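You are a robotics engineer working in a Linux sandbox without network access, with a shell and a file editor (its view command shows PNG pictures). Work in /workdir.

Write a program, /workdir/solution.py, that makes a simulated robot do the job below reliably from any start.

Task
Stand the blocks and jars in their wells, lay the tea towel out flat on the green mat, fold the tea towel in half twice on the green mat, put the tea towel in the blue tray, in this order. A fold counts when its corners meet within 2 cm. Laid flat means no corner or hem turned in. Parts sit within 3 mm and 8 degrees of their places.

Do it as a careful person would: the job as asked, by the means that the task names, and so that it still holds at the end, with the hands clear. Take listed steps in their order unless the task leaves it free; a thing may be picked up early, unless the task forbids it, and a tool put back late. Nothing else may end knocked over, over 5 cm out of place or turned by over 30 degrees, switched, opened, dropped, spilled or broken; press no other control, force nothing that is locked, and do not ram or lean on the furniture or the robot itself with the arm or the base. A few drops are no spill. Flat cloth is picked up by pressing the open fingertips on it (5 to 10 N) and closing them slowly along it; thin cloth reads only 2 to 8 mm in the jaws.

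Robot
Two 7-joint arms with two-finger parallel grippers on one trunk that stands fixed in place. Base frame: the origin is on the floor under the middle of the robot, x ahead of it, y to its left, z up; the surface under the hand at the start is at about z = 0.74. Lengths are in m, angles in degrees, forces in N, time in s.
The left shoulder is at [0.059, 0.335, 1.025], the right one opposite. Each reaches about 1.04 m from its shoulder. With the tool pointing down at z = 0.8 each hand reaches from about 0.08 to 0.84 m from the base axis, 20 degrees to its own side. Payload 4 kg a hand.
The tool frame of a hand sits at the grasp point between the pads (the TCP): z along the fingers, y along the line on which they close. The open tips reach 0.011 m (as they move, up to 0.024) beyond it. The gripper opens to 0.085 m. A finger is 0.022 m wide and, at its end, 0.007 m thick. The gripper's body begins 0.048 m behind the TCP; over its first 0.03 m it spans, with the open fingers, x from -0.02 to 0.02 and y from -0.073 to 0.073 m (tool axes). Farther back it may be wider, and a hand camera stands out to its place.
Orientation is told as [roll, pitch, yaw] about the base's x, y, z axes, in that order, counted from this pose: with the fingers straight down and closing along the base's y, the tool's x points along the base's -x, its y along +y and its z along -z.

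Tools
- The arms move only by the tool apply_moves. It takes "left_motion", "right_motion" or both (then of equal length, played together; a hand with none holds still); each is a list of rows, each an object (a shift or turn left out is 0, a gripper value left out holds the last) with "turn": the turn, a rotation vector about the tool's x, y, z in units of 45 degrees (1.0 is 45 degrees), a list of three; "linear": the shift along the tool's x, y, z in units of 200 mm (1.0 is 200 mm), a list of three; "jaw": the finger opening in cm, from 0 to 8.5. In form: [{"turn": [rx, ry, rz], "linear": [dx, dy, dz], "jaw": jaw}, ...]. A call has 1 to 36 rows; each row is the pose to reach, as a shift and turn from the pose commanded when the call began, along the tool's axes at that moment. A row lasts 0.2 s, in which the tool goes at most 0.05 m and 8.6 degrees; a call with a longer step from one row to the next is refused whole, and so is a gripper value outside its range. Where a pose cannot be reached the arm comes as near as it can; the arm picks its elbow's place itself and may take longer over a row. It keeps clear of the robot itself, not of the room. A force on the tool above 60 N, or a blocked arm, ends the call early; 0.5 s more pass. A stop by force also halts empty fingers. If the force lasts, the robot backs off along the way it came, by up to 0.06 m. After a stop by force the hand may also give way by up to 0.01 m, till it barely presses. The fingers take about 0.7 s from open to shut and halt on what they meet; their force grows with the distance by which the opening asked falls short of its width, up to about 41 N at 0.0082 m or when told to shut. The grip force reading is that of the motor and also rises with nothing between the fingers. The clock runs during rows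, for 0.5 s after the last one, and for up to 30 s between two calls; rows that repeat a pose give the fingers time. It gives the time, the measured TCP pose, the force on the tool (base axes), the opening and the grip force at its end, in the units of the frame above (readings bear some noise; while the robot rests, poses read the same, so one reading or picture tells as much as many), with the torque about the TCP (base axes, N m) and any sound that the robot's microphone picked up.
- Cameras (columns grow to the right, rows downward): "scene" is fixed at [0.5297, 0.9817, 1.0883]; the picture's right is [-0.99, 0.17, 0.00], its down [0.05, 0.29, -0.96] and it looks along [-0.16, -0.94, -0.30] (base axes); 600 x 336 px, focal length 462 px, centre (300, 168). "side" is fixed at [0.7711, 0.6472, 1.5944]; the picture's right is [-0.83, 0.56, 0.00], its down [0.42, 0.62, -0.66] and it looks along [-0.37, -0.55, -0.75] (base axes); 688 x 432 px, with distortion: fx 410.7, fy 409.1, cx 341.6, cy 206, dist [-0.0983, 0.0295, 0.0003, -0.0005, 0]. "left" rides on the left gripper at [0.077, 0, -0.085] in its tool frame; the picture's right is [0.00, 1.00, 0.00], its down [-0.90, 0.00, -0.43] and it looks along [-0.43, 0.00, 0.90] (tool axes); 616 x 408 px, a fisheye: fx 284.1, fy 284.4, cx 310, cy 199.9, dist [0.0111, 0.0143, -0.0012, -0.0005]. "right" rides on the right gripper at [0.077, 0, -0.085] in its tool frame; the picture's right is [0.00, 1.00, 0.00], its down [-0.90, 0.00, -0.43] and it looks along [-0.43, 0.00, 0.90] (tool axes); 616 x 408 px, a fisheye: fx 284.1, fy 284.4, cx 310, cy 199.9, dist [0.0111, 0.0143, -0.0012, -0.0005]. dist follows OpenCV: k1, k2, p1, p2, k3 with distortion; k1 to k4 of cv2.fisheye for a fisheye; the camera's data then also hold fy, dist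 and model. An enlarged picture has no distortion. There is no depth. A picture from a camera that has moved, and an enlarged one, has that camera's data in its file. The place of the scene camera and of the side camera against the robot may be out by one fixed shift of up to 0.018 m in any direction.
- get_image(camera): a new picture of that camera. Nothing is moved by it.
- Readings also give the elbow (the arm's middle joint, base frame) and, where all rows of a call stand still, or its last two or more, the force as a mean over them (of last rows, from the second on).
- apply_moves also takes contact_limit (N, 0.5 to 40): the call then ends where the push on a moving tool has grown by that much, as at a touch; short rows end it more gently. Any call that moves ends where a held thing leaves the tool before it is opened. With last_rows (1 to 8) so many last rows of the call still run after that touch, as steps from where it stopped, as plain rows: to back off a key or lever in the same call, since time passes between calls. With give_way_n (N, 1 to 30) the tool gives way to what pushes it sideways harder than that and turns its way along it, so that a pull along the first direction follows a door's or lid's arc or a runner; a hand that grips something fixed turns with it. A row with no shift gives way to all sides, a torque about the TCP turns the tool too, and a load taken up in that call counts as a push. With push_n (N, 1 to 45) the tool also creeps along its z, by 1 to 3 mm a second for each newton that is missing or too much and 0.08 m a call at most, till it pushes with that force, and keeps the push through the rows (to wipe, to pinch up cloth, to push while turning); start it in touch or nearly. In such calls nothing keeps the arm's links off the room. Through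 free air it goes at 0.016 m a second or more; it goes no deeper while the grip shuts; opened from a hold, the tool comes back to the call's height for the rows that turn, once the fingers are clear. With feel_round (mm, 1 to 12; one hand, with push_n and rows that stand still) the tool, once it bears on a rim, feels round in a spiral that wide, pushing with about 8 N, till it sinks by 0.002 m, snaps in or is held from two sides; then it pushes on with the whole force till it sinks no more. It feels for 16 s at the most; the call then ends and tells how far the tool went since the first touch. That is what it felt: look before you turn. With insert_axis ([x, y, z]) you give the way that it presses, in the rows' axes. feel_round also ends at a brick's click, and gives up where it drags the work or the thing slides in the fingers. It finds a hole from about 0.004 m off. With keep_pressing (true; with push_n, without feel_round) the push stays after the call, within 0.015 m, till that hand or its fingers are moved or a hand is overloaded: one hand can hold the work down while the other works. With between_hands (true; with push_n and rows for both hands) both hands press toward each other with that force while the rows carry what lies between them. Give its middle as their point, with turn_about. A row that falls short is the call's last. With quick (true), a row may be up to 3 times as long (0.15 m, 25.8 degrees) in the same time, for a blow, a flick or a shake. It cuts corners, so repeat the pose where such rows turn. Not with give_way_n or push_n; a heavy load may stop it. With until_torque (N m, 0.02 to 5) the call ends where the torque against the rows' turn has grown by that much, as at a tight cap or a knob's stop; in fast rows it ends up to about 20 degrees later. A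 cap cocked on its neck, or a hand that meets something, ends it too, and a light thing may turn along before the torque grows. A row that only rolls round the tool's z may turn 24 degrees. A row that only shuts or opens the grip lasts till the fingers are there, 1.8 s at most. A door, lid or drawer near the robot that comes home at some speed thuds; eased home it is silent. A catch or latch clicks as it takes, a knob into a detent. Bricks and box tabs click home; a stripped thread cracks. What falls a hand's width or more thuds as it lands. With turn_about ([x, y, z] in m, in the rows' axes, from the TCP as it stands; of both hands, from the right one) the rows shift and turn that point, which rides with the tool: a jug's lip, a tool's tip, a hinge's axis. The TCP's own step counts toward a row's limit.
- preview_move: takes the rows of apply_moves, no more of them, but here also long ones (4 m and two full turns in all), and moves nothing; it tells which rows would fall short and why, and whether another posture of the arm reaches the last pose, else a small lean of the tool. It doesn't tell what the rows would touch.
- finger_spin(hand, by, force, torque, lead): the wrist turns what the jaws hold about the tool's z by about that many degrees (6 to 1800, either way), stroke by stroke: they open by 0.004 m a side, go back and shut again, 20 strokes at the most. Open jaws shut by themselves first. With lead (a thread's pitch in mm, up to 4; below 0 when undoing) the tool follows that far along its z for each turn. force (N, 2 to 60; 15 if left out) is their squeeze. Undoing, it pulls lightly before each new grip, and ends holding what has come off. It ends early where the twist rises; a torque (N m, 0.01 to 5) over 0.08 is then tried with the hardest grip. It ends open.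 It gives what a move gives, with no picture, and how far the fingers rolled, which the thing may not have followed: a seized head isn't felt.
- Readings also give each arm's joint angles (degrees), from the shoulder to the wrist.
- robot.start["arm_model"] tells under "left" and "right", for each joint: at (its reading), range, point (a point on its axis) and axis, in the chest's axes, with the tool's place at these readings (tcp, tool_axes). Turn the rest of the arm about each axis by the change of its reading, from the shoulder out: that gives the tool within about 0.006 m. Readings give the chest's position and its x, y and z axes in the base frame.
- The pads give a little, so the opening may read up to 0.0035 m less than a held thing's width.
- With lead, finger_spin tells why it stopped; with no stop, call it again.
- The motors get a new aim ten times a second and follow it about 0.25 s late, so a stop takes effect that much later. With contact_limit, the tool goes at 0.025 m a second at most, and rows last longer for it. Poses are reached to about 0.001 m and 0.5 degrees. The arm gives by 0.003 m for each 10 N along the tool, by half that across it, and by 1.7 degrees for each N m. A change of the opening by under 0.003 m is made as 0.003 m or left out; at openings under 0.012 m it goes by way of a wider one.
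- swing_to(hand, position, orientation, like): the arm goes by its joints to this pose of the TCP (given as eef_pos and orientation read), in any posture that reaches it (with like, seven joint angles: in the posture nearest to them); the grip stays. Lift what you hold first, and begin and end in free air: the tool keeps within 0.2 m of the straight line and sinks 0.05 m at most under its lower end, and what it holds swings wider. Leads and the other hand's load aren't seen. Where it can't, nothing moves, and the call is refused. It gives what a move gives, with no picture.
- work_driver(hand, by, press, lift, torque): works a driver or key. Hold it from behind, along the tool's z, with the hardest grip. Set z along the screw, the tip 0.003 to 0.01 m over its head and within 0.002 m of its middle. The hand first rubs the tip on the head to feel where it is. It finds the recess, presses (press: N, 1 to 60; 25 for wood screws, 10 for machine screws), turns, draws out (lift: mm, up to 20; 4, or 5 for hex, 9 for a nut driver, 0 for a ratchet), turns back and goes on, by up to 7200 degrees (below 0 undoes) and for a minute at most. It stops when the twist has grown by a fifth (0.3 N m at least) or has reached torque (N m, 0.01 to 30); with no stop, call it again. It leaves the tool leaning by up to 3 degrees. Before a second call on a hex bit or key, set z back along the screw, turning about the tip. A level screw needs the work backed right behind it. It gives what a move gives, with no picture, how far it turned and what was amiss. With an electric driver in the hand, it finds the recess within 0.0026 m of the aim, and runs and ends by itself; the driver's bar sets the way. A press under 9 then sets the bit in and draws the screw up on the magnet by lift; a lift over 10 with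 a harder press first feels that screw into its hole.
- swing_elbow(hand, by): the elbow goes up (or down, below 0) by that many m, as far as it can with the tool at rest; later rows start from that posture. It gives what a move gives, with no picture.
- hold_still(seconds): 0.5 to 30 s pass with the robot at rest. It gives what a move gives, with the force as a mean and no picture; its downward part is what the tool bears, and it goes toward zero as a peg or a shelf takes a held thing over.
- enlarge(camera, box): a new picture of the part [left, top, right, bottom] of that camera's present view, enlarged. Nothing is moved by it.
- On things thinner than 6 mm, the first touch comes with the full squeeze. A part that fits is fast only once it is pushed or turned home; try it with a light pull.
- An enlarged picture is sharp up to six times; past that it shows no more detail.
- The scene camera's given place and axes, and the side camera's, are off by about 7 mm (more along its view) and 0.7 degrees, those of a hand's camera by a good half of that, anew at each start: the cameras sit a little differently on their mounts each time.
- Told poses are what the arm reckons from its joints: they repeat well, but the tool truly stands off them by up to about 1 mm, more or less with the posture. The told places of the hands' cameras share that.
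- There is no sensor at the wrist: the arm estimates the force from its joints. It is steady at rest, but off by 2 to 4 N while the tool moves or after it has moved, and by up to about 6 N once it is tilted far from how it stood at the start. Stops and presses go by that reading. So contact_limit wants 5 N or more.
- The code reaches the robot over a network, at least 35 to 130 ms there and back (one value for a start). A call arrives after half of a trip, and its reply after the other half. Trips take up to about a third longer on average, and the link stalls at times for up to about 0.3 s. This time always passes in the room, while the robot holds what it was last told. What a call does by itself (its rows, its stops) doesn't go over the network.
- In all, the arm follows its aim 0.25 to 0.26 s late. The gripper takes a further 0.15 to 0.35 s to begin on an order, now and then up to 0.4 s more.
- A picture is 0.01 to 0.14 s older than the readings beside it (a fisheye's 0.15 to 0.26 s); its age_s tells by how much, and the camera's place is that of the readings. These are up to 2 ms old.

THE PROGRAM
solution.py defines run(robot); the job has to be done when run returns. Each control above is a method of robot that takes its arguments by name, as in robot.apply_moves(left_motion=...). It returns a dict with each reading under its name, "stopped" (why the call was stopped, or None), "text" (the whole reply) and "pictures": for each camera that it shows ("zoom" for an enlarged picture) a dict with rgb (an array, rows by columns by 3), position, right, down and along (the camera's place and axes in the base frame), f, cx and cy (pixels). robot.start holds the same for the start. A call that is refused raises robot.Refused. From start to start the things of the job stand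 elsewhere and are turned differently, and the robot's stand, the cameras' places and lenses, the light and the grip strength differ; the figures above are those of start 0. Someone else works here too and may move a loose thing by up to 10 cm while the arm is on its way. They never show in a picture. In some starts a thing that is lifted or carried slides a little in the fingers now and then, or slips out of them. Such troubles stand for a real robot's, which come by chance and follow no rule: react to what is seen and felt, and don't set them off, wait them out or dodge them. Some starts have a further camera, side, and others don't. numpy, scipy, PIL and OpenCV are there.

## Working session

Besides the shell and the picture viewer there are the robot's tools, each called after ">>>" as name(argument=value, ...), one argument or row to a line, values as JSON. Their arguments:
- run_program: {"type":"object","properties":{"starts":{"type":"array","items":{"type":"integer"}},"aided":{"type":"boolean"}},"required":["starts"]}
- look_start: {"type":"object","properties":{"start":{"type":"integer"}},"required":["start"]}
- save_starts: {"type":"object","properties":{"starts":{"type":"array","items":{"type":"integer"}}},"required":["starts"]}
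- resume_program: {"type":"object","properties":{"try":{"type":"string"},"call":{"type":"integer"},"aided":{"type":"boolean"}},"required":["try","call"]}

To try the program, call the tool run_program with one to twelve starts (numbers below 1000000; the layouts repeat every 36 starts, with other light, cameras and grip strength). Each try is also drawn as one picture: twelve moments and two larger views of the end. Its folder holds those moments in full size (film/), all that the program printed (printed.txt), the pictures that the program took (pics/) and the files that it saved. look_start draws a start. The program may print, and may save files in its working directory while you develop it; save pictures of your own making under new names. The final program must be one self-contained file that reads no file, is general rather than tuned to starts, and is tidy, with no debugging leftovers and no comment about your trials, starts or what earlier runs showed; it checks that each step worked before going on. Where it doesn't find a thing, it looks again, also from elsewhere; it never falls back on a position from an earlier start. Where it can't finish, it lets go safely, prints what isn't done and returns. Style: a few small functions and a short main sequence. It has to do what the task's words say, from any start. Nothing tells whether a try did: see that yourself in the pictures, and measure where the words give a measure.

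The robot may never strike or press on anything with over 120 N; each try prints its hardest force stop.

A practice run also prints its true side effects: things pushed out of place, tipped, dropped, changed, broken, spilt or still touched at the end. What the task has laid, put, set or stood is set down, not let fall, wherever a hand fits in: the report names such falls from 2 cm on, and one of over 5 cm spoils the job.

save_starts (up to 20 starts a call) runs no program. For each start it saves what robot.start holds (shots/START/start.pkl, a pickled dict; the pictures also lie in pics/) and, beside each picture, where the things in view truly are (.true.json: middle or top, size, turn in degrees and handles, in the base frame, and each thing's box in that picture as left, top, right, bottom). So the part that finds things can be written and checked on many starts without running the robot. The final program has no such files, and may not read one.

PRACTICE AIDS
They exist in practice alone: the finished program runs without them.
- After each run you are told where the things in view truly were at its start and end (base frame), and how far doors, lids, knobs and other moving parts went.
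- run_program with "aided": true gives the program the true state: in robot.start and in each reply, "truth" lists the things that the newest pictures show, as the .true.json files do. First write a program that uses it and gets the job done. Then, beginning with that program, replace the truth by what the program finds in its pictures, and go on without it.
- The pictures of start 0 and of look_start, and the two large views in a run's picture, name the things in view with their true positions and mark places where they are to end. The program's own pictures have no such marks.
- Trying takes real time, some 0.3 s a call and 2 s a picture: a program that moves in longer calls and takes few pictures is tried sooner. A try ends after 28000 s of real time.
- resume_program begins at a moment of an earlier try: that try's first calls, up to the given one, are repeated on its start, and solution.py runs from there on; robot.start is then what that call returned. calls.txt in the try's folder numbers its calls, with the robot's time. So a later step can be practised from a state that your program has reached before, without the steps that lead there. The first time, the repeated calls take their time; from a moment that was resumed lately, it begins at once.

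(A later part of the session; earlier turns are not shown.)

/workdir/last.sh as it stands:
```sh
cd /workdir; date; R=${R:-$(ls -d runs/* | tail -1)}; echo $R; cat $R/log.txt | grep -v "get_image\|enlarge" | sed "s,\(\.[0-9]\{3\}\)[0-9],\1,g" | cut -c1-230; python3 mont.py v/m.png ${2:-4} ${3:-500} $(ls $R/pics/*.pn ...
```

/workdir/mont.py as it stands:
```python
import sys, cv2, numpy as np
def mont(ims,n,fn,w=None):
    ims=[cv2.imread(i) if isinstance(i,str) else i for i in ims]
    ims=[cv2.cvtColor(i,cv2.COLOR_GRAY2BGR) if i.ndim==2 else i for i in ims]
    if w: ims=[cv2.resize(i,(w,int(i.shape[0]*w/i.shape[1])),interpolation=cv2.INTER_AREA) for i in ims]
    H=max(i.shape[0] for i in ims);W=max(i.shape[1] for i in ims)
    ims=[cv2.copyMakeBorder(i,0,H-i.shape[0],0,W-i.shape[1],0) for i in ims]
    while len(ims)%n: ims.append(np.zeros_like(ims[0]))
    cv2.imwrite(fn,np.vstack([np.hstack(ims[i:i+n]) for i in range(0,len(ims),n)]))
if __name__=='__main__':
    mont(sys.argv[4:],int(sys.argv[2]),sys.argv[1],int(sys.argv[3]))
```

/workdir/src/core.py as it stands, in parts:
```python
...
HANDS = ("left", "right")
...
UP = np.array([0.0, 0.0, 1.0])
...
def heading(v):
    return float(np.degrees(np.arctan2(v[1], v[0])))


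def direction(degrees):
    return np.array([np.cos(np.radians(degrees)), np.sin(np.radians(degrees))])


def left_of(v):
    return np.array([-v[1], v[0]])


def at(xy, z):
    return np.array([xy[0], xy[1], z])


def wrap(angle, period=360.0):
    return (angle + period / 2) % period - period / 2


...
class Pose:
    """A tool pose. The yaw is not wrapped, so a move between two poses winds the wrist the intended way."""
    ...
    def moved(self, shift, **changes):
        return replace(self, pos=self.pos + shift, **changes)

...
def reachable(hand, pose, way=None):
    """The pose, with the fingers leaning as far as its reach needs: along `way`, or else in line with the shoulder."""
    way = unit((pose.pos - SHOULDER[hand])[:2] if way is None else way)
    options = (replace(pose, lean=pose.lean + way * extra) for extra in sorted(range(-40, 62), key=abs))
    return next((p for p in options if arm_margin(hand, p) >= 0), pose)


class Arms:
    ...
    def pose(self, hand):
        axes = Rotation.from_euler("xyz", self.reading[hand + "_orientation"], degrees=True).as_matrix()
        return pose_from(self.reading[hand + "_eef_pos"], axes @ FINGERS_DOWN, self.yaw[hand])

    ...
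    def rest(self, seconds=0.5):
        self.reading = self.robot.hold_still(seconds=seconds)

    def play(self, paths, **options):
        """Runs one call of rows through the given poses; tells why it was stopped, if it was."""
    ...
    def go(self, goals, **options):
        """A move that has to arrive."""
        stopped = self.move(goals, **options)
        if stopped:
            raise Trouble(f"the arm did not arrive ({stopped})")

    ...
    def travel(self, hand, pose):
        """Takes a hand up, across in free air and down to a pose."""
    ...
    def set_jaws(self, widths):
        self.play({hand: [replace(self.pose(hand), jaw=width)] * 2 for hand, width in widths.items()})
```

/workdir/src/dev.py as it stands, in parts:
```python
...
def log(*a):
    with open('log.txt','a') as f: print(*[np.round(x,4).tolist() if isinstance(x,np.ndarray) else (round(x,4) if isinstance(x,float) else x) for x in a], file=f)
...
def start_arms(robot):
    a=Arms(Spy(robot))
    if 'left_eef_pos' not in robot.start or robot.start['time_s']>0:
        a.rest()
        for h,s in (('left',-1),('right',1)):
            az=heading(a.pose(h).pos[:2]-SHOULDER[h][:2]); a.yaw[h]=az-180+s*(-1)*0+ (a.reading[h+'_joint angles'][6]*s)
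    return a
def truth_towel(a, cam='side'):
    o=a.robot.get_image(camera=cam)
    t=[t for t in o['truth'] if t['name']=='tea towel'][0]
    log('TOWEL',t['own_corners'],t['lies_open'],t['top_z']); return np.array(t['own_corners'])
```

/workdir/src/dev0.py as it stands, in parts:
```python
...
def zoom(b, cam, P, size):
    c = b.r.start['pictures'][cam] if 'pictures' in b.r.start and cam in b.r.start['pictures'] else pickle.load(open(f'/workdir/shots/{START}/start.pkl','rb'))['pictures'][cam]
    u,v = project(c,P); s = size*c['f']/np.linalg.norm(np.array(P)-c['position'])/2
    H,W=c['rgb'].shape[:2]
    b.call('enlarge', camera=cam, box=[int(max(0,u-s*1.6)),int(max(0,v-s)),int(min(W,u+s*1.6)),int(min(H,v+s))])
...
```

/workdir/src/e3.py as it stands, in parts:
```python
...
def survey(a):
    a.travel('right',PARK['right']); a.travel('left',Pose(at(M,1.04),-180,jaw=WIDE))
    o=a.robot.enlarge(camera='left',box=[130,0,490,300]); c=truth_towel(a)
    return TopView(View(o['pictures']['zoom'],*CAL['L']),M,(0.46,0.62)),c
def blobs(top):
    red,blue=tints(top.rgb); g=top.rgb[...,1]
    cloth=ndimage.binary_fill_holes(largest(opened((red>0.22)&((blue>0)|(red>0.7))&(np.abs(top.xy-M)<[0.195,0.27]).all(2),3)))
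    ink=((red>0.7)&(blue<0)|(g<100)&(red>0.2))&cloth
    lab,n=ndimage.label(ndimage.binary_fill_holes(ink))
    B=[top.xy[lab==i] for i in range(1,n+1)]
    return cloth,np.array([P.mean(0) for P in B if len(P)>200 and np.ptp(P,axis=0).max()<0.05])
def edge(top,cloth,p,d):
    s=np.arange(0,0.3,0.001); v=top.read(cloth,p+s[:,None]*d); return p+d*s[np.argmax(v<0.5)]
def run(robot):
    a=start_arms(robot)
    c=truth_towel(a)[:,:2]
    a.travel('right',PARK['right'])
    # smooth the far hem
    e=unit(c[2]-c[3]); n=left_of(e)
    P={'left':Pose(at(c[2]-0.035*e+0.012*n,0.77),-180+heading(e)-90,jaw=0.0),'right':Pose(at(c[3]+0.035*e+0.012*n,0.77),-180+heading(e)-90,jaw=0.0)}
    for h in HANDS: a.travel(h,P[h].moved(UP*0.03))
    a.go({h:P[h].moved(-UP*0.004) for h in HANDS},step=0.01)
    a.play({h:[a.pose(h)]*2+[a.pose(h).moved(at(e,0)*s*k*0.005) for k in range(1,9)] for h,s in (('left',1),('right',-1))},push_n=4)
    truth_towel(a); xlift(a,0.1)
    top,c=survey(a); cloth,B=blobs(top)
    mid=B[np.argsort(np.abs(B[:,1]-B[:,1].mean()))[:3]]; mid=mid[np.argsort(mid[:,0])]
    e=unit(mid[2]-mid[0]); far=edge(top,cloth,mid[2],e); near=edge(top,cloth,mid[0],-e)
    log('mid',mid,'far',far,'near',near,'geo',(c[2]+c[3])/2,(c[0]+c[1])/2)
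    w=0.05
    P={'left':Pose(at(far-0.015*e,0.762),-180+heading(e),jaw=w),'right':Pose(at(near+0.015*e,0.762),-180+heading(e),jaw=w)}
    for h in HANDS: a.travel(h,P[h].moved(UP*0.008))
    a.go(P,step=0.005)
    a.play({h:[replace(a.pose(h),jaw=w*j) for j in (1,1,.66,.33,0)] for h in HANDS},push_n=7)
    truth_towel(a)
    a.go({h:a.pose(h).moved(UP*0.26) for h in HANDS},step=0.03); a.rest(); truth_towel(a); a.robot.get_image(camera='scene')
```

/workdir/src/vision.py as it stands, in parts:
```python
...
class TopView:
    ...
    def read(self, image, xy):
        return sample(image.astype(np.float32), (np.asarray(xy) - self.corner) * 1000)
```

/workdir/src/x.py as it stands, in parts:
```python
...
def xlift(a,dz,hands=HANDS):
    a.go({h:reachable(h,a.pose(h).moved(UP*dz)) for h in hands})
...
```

```bash
cd /workdir; chmod +x last.sh; ./last.sh 6 3 600 | sed 's/ e\[[^]]*\]//g'
```

```text
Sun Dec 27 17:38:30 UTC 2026
runs/015_start0
# 1 hold_still 1s 117.1   
TOWEL [[0.354, -0.165, 0.75], [0.346, 0.284, 0.753], [0.65, 0.281, 0.741], [0.658, -0.141, 0.743]] 0.96 0.754
# 3 swing_to 3s 121.0 r [0.400 -0.350 0.97] [0.0 0.0 179.9] F[-1.1 1.4 1.6] w0.084 g0  
# 4 swing_to 2s 124.4 l [0.638 0.246 0.899] [0.0 0.1 -178.8] F[-0.7 -0.8 -0.2] w0.050 g0  
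# 5 mv 2s 126.1 l [0.638 0.245 0.8] [0.0 0.0 -178.9] F[-1.1 -0.6 -0.9] w0.000 g24  
# 6 swing_to 3s 129.4 r [0.646 -0.106 0.899] [0.2 0.2 -179.2] F[-1.6 0.3 -0.8] w0.084 g0  
# 7 mv 2s 131.9 r [0.644 -0.105 0.799] [0.0 -0.2 -178.8] F[-1.9 1.1 2.1] w0.000 g29  
# 8 mv 3s 133.5 l [0.638 0.245 0.765] [0.0 0.0 -178.9] F[-1.0 -0.2 0.7] w0.000 g24 | r [0.645 -0.105 0.766] [0.0 -0.2 -178.8] F[-1.7 0.1 2.5] w0.000 g29  
# 9 mv 7s 136.1 l [0.639 0.281 0.764] [0.3 0.0 -179.1] F[-0.8 -5.1 3.2] w0.000 g25 | r [0.646 -0.144 0.765] [-0.4 0.1 -178.6] F[-0.9 5.0 4.1] w0.000 g29  
TOWEL [[0.351, -0.164, 0.75], [0.344, 0.283, 0.753], [0.648, 0.305, 0.741], [0.66, -0.158, 0.742]] 0.99 0.753
# 11 mv 3s 138.3 l [0.638 0.284 0.860] [0.0 -0.3 -178.9] F[-1.1 0.2 -0.1] w0.000 g25 | r [0.645 -0.144 0.863] [-0.2 -0.1 -178.7] F[-0.5 1.0 1.4] w0.000 g29  
# 12 mv 1s 139.1 r [0.645 -0.145 0.899] [-0.2 -0.1 -178.7] F[-0.5 1.0 0.3] w0.000 g29  
# 13 swing_to 3s 142.2 r [0.400 -0.350 0.970] [0.0 0.1 -179.8] F[0.3 1.6 0.4] w0.000 g29  
# 14 mv 1s 143.2 l [0.639 0.284 0.900] [0.0 -0.2 -178.9] F[0.6 -0.9 -0.4] w0.000 g24  
# 15 swing_to 2s 145.3 l [0.502 0.069 1.039] [0.1 0.0 -179.8] F[0.1 0.3 -1.3] w0.000 g24  
# 16 mv 1s 146.6 l [0.503 0.070 1.039] [0.1 -0.1 179.7] F[-0.7 -0.4 0.6] w0.084 g0  
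TOWEL [[0.352, -0.163, 0.75], [0.344, 0.283, 0.753], [0.648, 0.301, 0.741], [0.662, -0.152, 0.742]] 0.98 0.753
mid [[0.403, 0.064], [0.496, 0.068], [0.581, 0.072]] far [0.654, 0.075] near [0.334, 0.062] geo [0.655, 0.074, 0.741] [0.348, 0.06, 0.751]
# 19 swing_to 2s 149.6 l [0.639 0.074 0.900] [-0.1 0.1 -178.0] F[0.0 -0.8 1.7] w0.084 g0  
# 20 mv 1s 150.8 l [0.639 0.073 0.769] [-0.1 0.0 -177.5] F[-0.8 0.4 0.5] w0.050 g0  
# 21 swing_to 3s 154.4 r [0.349 0.062 0.899] [0.2 0.2 -178.0] F[-0.3 -0.9 -0.8] w0.000 g29  
# 22 mv 2s 155.6 r [0.349 0.063 0.769] [0.0 -0.5 -177.5] F[-1.1 2.3 0.8] w0.050 g0  
# 23 mv 2s 156.6 l [0.639 0.074 0.762] [0.3 -0.1 -177.5] F[0.6 -1.5 2.5] w0.050 g0 | r [0.348 0.061 0.762] [-0.4 0.2 -177.5] F[-0.7 1.0 1.7] w0.050 g0  
# 24 mv 20s 164.5 l [0.640 0.074 0.765] [0.2 0.2 -177.5] F[-0.9 -2.4 6.8] w0.002 g40 | r [0.35 0.063 0.766] [-0.5 0.5 -177.8] F[0.0 1.8 7.2] w0.002 g36  
TOWEL [[0.35, -0.144, 0.75], [0.344, 0.267, 0.754], [0.653, 0.282, 0.741], [0.663, -0.134, 0.742]] 0.92 0.758
# 26 mv 9s 167.2 l [0.640 0.074 1.019] [0.0 -0.2 -177.4] F[-0.9 -0.8 -0.5] w0.002 g41 | r [0.35 0.063 1.023] [-0.3 0.4 -177.8] F[-1.5 0.9 0.1] w0.002 g36  
# 27 hold_still 2s 168.4   
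TOWEL [[0.345, 0.045, 0.787], [0.353, 0.095, 0.793], [0.656, 0.075, 0.783], [0.651, 0.074, 0.786]] 0.07 1.014
```

View /workdir/v/m.png

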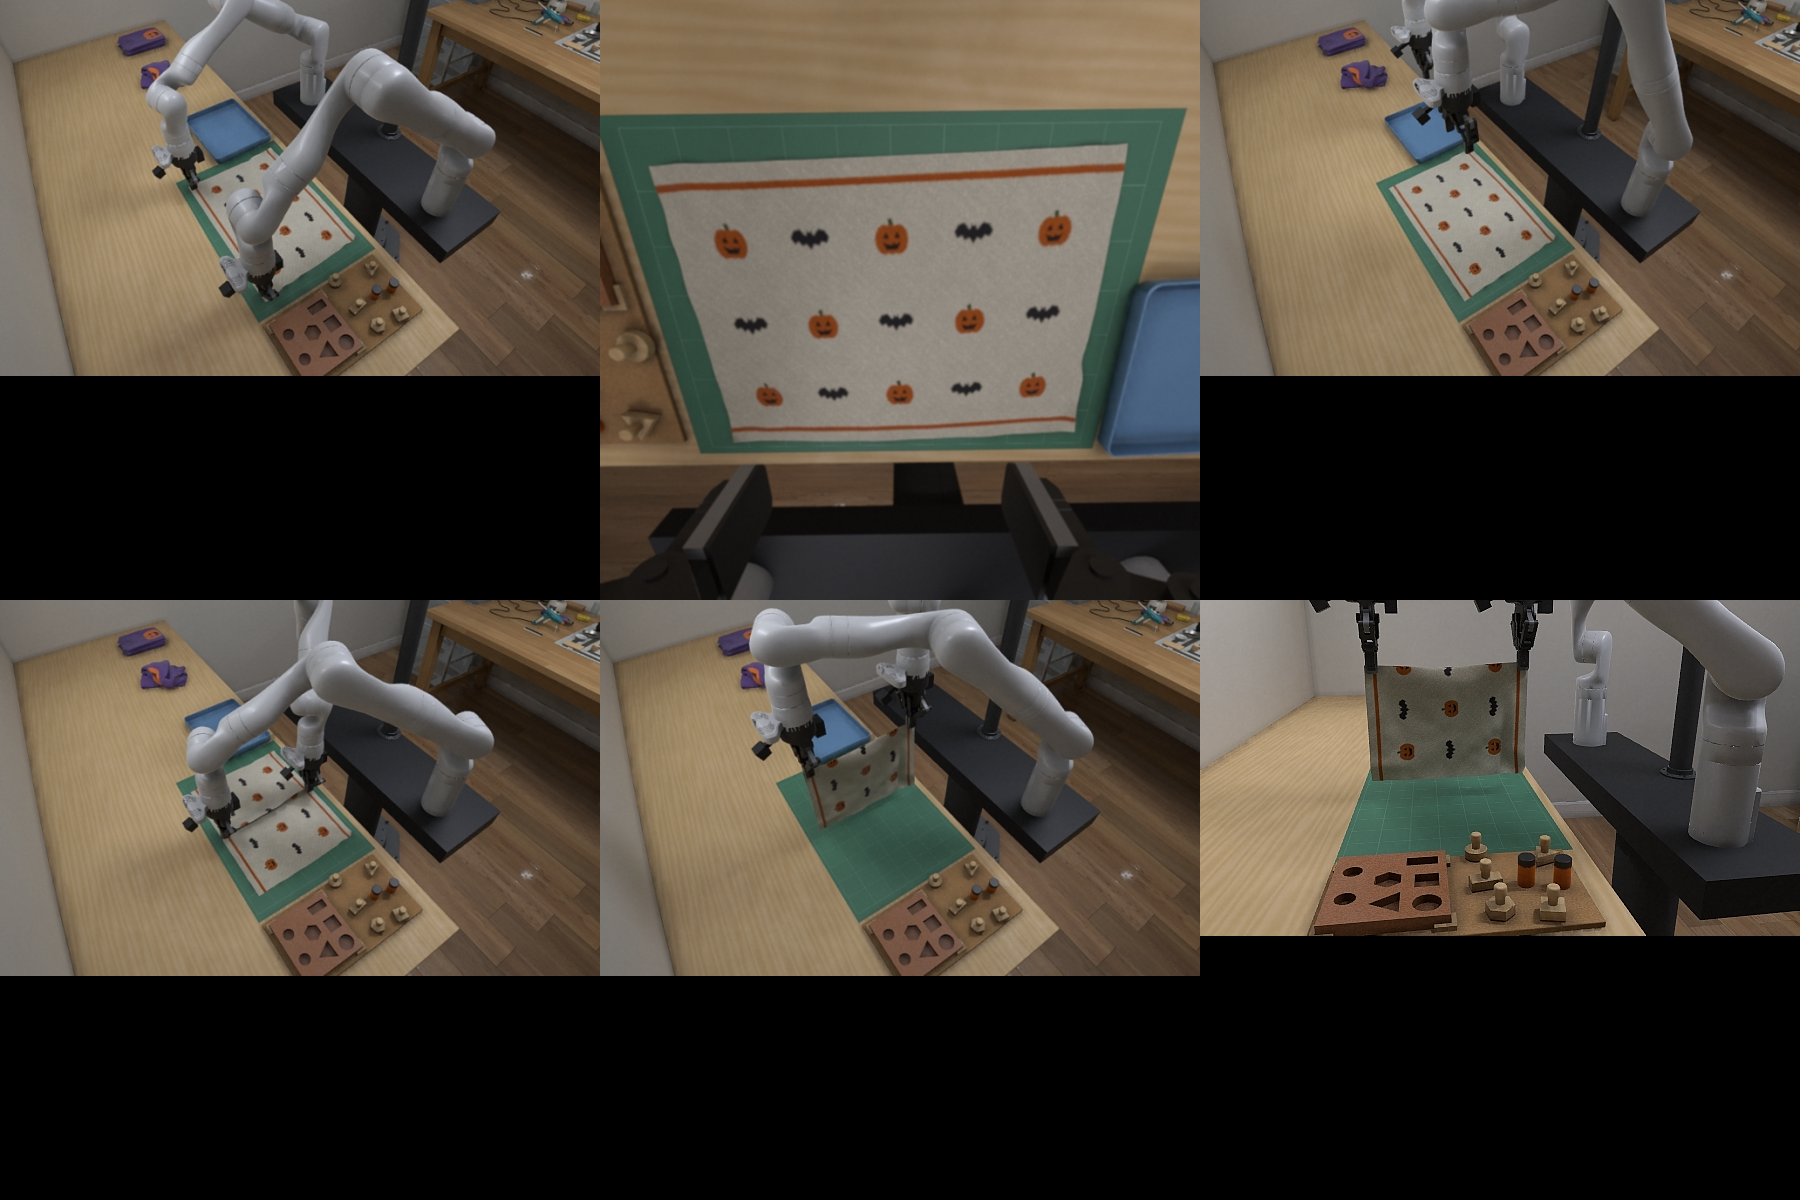

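```bash
cd /workdir; tail -2 runs/015_start0/calls.txt; python3 - <<'E'
s=open('src/e3.py').read()
s=s[:s.index('def run(robot)')]
s+='''
def drape(a,end,way,hang,floor=0.0,lead=0.09):
    """end: mid of hands at end"""
    P={h:a.pose(h) for h in HANDS}; mid=(P['left'].pos+P['right'].pos)/2
    top=0.765+hang+0.025+floor
    pts=[at(end-way*(hang+lead),top),at(end-way*(hang+lead-0.10),top-0.05),at(end-way*0.04,0.79+floor),at(end,0.769+floor)]
    a.go({h:reachable(h,P[h].moved(pts[0]-mid)) for h in HANDS},step=0.03); a.rest(); truth_towel(a)
    a.go({h:[reachable(h,P[h].moved(p-mid)) for p in pts[1:]] for h in HANDS},step=0.02)
def release(a,w=0.03):
    a.set_jaws({h:w for h in HANDS}); xlift(a,0.08)
def pinch2(a,P,w):
    for h in HANDS: a.travel(h,P[h].moved(UP*0.01))
    a.go(P,step=0.005)
    a.play({h:[replace(a.pose(h),jaw=w*j) for j in (1,1,.66,.33,0)] for h in HANDS},push_n=7)
def run(robot):
    a=start_arms(robot)
    drape(a,np.array([0.495,0.12]),np.array([0,1.]),0.21); release(a)
    top,c=survey(a); cloth,B=blobs(top); log(B)
    Q=top.xy[cloth]; (cx,cy),(sx,sy),ang=cv2.minAreaRect(Q.astype(np.float32)*1000); ctr=np.array([cx,cy])/1000
    e=direction(wrap(ang,90)+90); n=-left_of(e); ends=[]
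    for s in (1,-1):
        p=edge(top,cloth,ctr,s*e)-s*e*0.017; p=(edge(top,cloth,p,n)+edge(top,cloth,p,-n))/2; ends.append(p)
    log('ends',*ends,sx,sy,ang)
    w=0.055
    pinch2(a,{'left':Pose(at(ends[0],0.763),heading(e)-180,jaw=w),'right':Pose(at(ends[1],0.763),heading(e)-360,jaw=w)},w)
    a.go({h:a.pose(h).moved(UP*0.18) for h in HANDS},step=0.03); truth_towel(a)
    drape(a,np.array([0.43,ctr[1]]),np.array([-1.,0]),0.14); release(a)
    top,c=survey(a)
'''
open('src/e3.py','w').write(s)
E
cat src/core.py src/vision.py src/dev.py src/x.py src/e3.py > solution.py
```

```text
94 168.6 s get_image
95 168.7 s get_image
```

>>> resume_program(
  try="runs/015_start0",
  call=93,
  aided=true,
)

```text
start 0: the program ran to its end; ended at 247 s after 35 calls; force stops 0; side effects: none; picture: runs/016_start0/film.png
truly, at the start (base frame, m): round printing block middle [0.477, 0.361, 0.769], turned 76.0 degrees; square printing block middle [0.401, 0.518, 0.769], turned 77.0 degrees; oblong printing block middle [0.473, 0.445, 0.769], turned -82.0 degrees; three-sided printing block middle [0.382, 0.391, 0.769], turned -40.0 degrees; six-sided printing block middle [0.463, 0.507, 0.769], turned -78.0 degrees; ink jar middle [0.418, 0.445, 0.77], turned -90.0 degrees; ink jar middle [0.371, 0.456, 0.77], turned -80.0 degrees; tea towel middle [0.538, 0.082, 0.761], its own corners [[0.566, -0.049, 0.741], [0.603, 0.098, 0.741], [0.464, 0.17, 0.741], [0.493, 0.039, 0.741]], 24% lying open; green mat top [0.503, 0.07, 0.74], turned -90.0 degrees; linen tray top [0.437, -0.334, 0.744], turned -88.0 degrees; printing set board middle [0.513, 0.445, 0.748], turned -90.0 degrees; printing block holder middle [0.598, 0.445, 0.758], turned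 -90.0 degrees
truly, at the end (base frame, m): round printing block middle [0.477, 0.361, 0.769], turned 76.0 degrees; square printing block middle [0.401, 0.518, 0.769], turned 77.0 degrees; oblong printing block middle [0.473, 0.445, 0.769], turned -82.0 degrees; three-sided printing block middle [0.382, 0.391, 0.769], turned -40.0 degrees; six-sided printing block middle [0.463, 0.507, 0.769], turned -78.0 degrees; ink jar middle [0.418, 0.445, 0.77], turned -90.0 degrees; ink jar middle [0.371, 0.456, 0.77], turned -80.0 degrees; tea towel middle [0.489, 0.028, 0.747], its own corners [[0.55, -0.074, 0.746], [0.556, -0.045, 0.749], [0.576, -0.08, 0.741], [0.579, -0.076, 0.741]], 26% lying open; green mat top [0.503, 0.07, 0.74], turned -90.0 degrees; linen tray top [0.437, -0.335, 0.744], turned -88.0 degrees; blue tray middle [0.437, -0.335, 0.755], turned -88.0 degrees
```

```bash
cd /workdir; ./last.sh 1 | sed 's/ e\[[^]]*\]//g' | grep -v swing_to;  python3 mont.py v/m.png 2 700 $(ls $(ls -d runs/* | tail -1)/pics/*zoom.png | tail -2)
```

```text
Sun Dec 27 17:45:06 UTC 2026
runs/016_start0
# 1 hold_still 3s 169.6   
# 2 mv 13s 173.0 l [0.640 -0.174 0.998] [13.7 13.5 -175.9] F[-2.4 -0.4 -0.4] w0.002 g41 | r [0.350 -0.185 1.002] [-0.3 0.5 -177.8] F[0.3 0.9 -0.5] w0.002 g36  
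# 3 hold_still 3s 174.1   
TOWEL [[0.35, -0.198, 0.766], [0.359, -0.157, 0.771], [0.663, -0.182, 0.768], [0.66, -0.183, 0.77]] 0.07 0.994
# 5 mv 24s 179.9 l [0.639 0.124 0.767] [-0.1 0.0 -177.6] F[-0.3 0.1 1.6] w0.002 g41 | r [0.348 0.113 0.771] [-0.1 0.2 -177.8] F[-1.1 0.0 1.6] w0.002 g37  
# 6 mv 6s 181.3 l [0.639 0.124 0.767] [-0.1 0.0 -177.6] F[-0.1 -0.1 1.0] w0.030 g0 | r [0.347 0.114 0.770] [-0.1 0.2 -177.8] F[-1.4 0.6 0.9] w0.030 g0  
# 7 mv 3s 182.4 l [0.639 0.124 0.848] [-0.1 0.1 -177.6] F[-0.3 0.2 -0.3] w0.030 g0 | r [0.347 0.113 0.850] [-0.2 0.3 -177.8] F[-0.4 -0.6 0.5] w0.030 g0  
# 8 mv 1s 183.4 r [0.347 0.113 0.900] [-0.2 0.3 -177.8] F[-0.3 0.7 0.4] w0.030 g0  
# 10 mv 1s 188.2 l [0.639 0.124 0.900] [-0.1 0.1 -177.6] F[0.3 0.0 -0.9] w0.030 g0  
# 12 mv 2s 191.6 l [0.503 0.069 1.040] [-0.2 0.3 179.7] F[0.2 -0.4 -0.1] w0.085 g0  
TOWEL [[0.35, -0.098, 0.753], [0.361, -0.067, 0.741], [0.662, -0.084, 0.741], [0.663, -0.084, 0.743]] 0.5 0.755
[[0.410, -0.037], [0.502, -0.034], [0.587, -0.030], [0.410, 0.047], [0.494, 0.049], [0.587, 0.053], [0.398, 0.124], [0.581, 0.129]]
ends [0.484, 0.116] [0.502, -0.077] 328.126 235.938 2.995
# 16 mv 4s 199.3 l [0.484 0.116 0.773] [0.0 0.0 -87.0] F[-0.4 -0.3 -0.6] w0.055 g0  
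# 18 mv 2s 207.3 r [0.500 -0.078 0.772] [0.3 -0.1 93.0] F[-1.7 -0.2 1.6] w0.055 g0  
# 19 mv 4s 208.6 l [0.485 0.117 0.763] [-0.1 0.0 -87.0] F[-0.8 0.4 0.6] w0.055 g0 | r [0.502 -0.078 0.763] [-0.2 0.0 92.9] F[-0.8 -0.3 1.1] w0.055 g0  
# 20 mv 35s 216.4 l [0.486 0.115 0.766] [0.5 -0.6 -87.3] F[-0.8 -1.4 7.2] w0.003 g41 | r [0.503 -0.076 0.766] [-0.4 -0.1 93.1] F[-1.6 1.9 6.8] w0.004 g13  
# 21 mv 10s 218.4 l [0.485 0.115 0.943] [0.3 -0.4 -87.2] F[0.5 -2.5 -1.0] w0.003 g40 | r [0.503 -0.076 0.941] [-0.1 0.0 93.1] F[-2.0 4.3 -0.5] w0.004 g14  
TOWEL [[0.489, -0.087, 0.794], [0.509, -0.058, 0.786], [0.532, -0.085, 0.776], [0.533, -0.083, 0.777]] 0.07 0.939
# 23 mv 10s 220.7 l [0.651 0.118 0.929] [0.3 -0.4 -87.3] F[-0.6 -3.4 0.1] w0.003 g41 | r [0.669 -0.073 0.928] [0.0 0.0 93.1] F[-0.7 2.3 -0.2] w0.004 g14  
# 24 hold_still 5s 221.8   
TOWEL [[0.645, -0.085, 0.783], [0.663, -0.056, 0.773], [0.684, -0.084, 0.76], [0.685, -0.082, 0.762]] 0.07 0.926
# 26 mv 32s 226.3 l [0.421 0.118 0.773] [0.7 -0.2 -86.8] F[0.3 -2.4 3.7] w0.003 g40 | r [0.439 -0.072 0.770] [-0.4 -0.1 93.1] F[0.8 1.2 5.9] w0.004 g41  
# 27 mv 13s 228.6 l [0.421 0.117 0.775] [0.8 -0.2 -86.8] F[-1.3 -0.1 0.3] w0.029 g0 | r [0.438 -0.072 0.771] [-0.5 0.0 93.1] F[0.2 0.4 1.3] w0.030 g0  
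# 28 mv 5s 230.4 l [0.421 0.118 0.850] [0.3 -0.1 -86.8] F[-0.8 -0.3 -1.0] w0.029 g0 | r [0.439 -0.073 0.848] [-0.1 -0.2 93.1] F[-1.7 0.3 1.6] w0.030 g0  
# 29 mv 2s 231.6 r [0.439 -0.073 0.899] [-0.1 -0.2 93.1] F[-1.0 1.3 0.4] w0.030 g0  
# 31 mv 2s 239.6 l [0.421 0.118 0.900] [0.4 -0.1 -86.8] F[-0.1 0.2 -1.5] w0.029 g0  
# 33 mv 1s 246.3 l [0.503 0.070 1.039] [0.1 -0.1 179.8] F[-1.1 -0.5 0.3] w0.085 g0  
TOWEL [[0.55, -0.074, 0.746], [0.556, -0.045, 0.749], [0.576, -0.08, 0.741], [0.579, -0.076, 0.741]] 0.26 0.769
```

View /workdir/v/m.png

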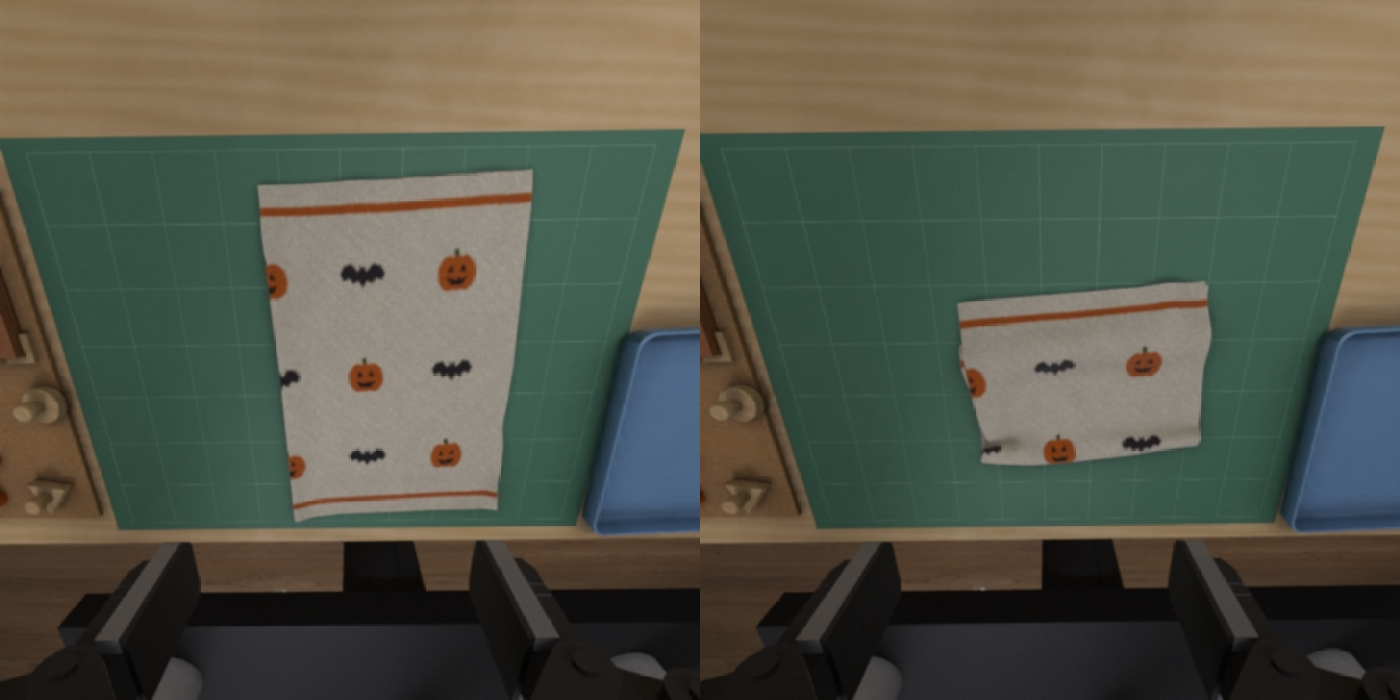

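```bash
cd /workdir; for r in 006_start0 007_start0 008_start0 009_start0; do echo $r; grep -h "TOWEL\|corners" runs/$r/log.txt | cut -c1-150; done; head -3 runs/009_start0/calls.txt; python3 - <<'E'
import cv2,glob
from mont import mont
f=sorted(glob.glob('runs/015_start0/pics/*scene.png')); print(f[-3:])
a=cv2.imread(f[-1])[30:200,140:350]
b=cv2.imread(sorted(glob.glob('runs/015_start0/pics/*zoom.png'))[-1])
mont([cv2.resize(a,None,fx=3,fy=3,interpolation=cv2.INTER_CUBIC),cv2.resize(b[370:480,110:240],None,fx=4.5,fy=4.5,interpolation=cv2.INTER_CUBIC),cv2.resize(b[360:470,400:530],None,fx=4.5,fy=4.5,interpolation=cv2.INTER_CUBIC)],3,'v/m.png')
E
```

```text
006_start0
TOWEL [[0.566, -0.049, 0.741], [0.603, 0.098, 0.741], [0.464, 0.17, 0.741], [0.493, 0.039, 0.741]] 0.24
TOWEL [[0.525, 0.128, 1.027], [0.622, 0.06, 0.747], [0.462, 0.17, 0.741], [0.455, 0.165, 0.784]] 0.16
TOWEL [[0.512, -0.157, 0.975], [0.494, 0.008, 0.741], [0.441, 0.243, 0.742], [0.53, -0.126, 0.743]] 0.35
TOWEL [[0.611, -0.137, 1.054], [0.612, 0.167, 0.777], [0.584, 0.284, 1.048], [0.657, -0.031, 0.821]] 0.27
TOWEL [[0.61, -0.182, 1.054], [0.593, 0.164, 0.803], [0.579, 0.324, 1.044], [0.6, -0.016, 0.836]] 0.17
TOWEL [[0.391, -0.171, 0.754], [0.623, 0.167, 0.741], [0.378, 0.324, 0.741], [0.588, -0.023, 0.744]] 0.59
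TOWEL [[0.385, -0.181, 0.741], [0.623, 0.167, 0.741], [0.385, 0.34, 0.741], [0.588, -0.023, 0.744]] 0.6
007_start0
TOWEL [[0.385, -0.181, 0.741], [0.623, 0.167, 0.741], [0.385, 0.34, 0.741], [0.588, -0.023, 0.744]] 0.6
TOWEL [[0.71, -0.136, 1.088], [0.695, 0.278, 1.084], [0.73, 0.299, 0.798], [0.705, -0.137, 0.841]] 0.18
TOWEL [[0.409, -0.144, 0.765], [0.396, 0.287, 0.742], [0.626, 0.29, 0.741], [0.584, -0.151, 0.745]] 0.79
TOWEL [[0.396, -0.153, 0.783], [0.403, 0.286, 0.747], [0.626, 0.29, 0.741], [0.584, -0.151, 0.745]] 0.79
008_start0
TOWEL [[0.396, -0.153, 0.783], [0.403, 0.286, 0.747], [0.626, 0.29, 0.741], [0.584, -0.151, 0.745]] 0.79
TOWEL [[0.396, -0.153, 0.783], [0.403, 0.286, 0.747], [0.626, 0.29, 0.741], [0.584, -0.151, 0.745]] 0.79
TOWEL [[0.396, -0.153, 0.783], [0.403, 0.286, 0.747], [0.626, 0.29, 0.741], [0.584, -0.151, 0.745]] 0.79
TOWEL [[0.396, -0.153, 0.783], [0.403, 0.286, 0.747], [0.626, 0.29, 0.741], [0.584, -0.151, 0.745]] 0.79
009_start0
TOWEL [[0.396, -0.153, 0.783], [0.403, 0.286, 0.747], [0.626, 0.29, 0.741], [0.584, -0.151, 0.745]] 0.79 0.783
TOWEL [[0.309, -0.155, 0.793], [0.285, 0.278, 0.789], [0.322, 0.24, 1.032], [0.324, -0.106, 1.032]] 0.2 1.061
TOWEL [[0.354, -0.166, 0.749], [0.349, 0.284, 0.754], [0.653, 0.248, 0.741], [0.654, -0.112, 0.741]] 0.92 0.76
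TOWEL [[0.354, -0.165, 0.75], [0.346, 0.284, 0.753], [0.65, 0.281, 0.741], [0.658, -0.141, 0.743]] 0.96 0.754
1 0.1 s get_image
2 2.9 s apply_moves
3 4.7 s apply_moves
['runs/015_start0/pics/123_scene.png']
```

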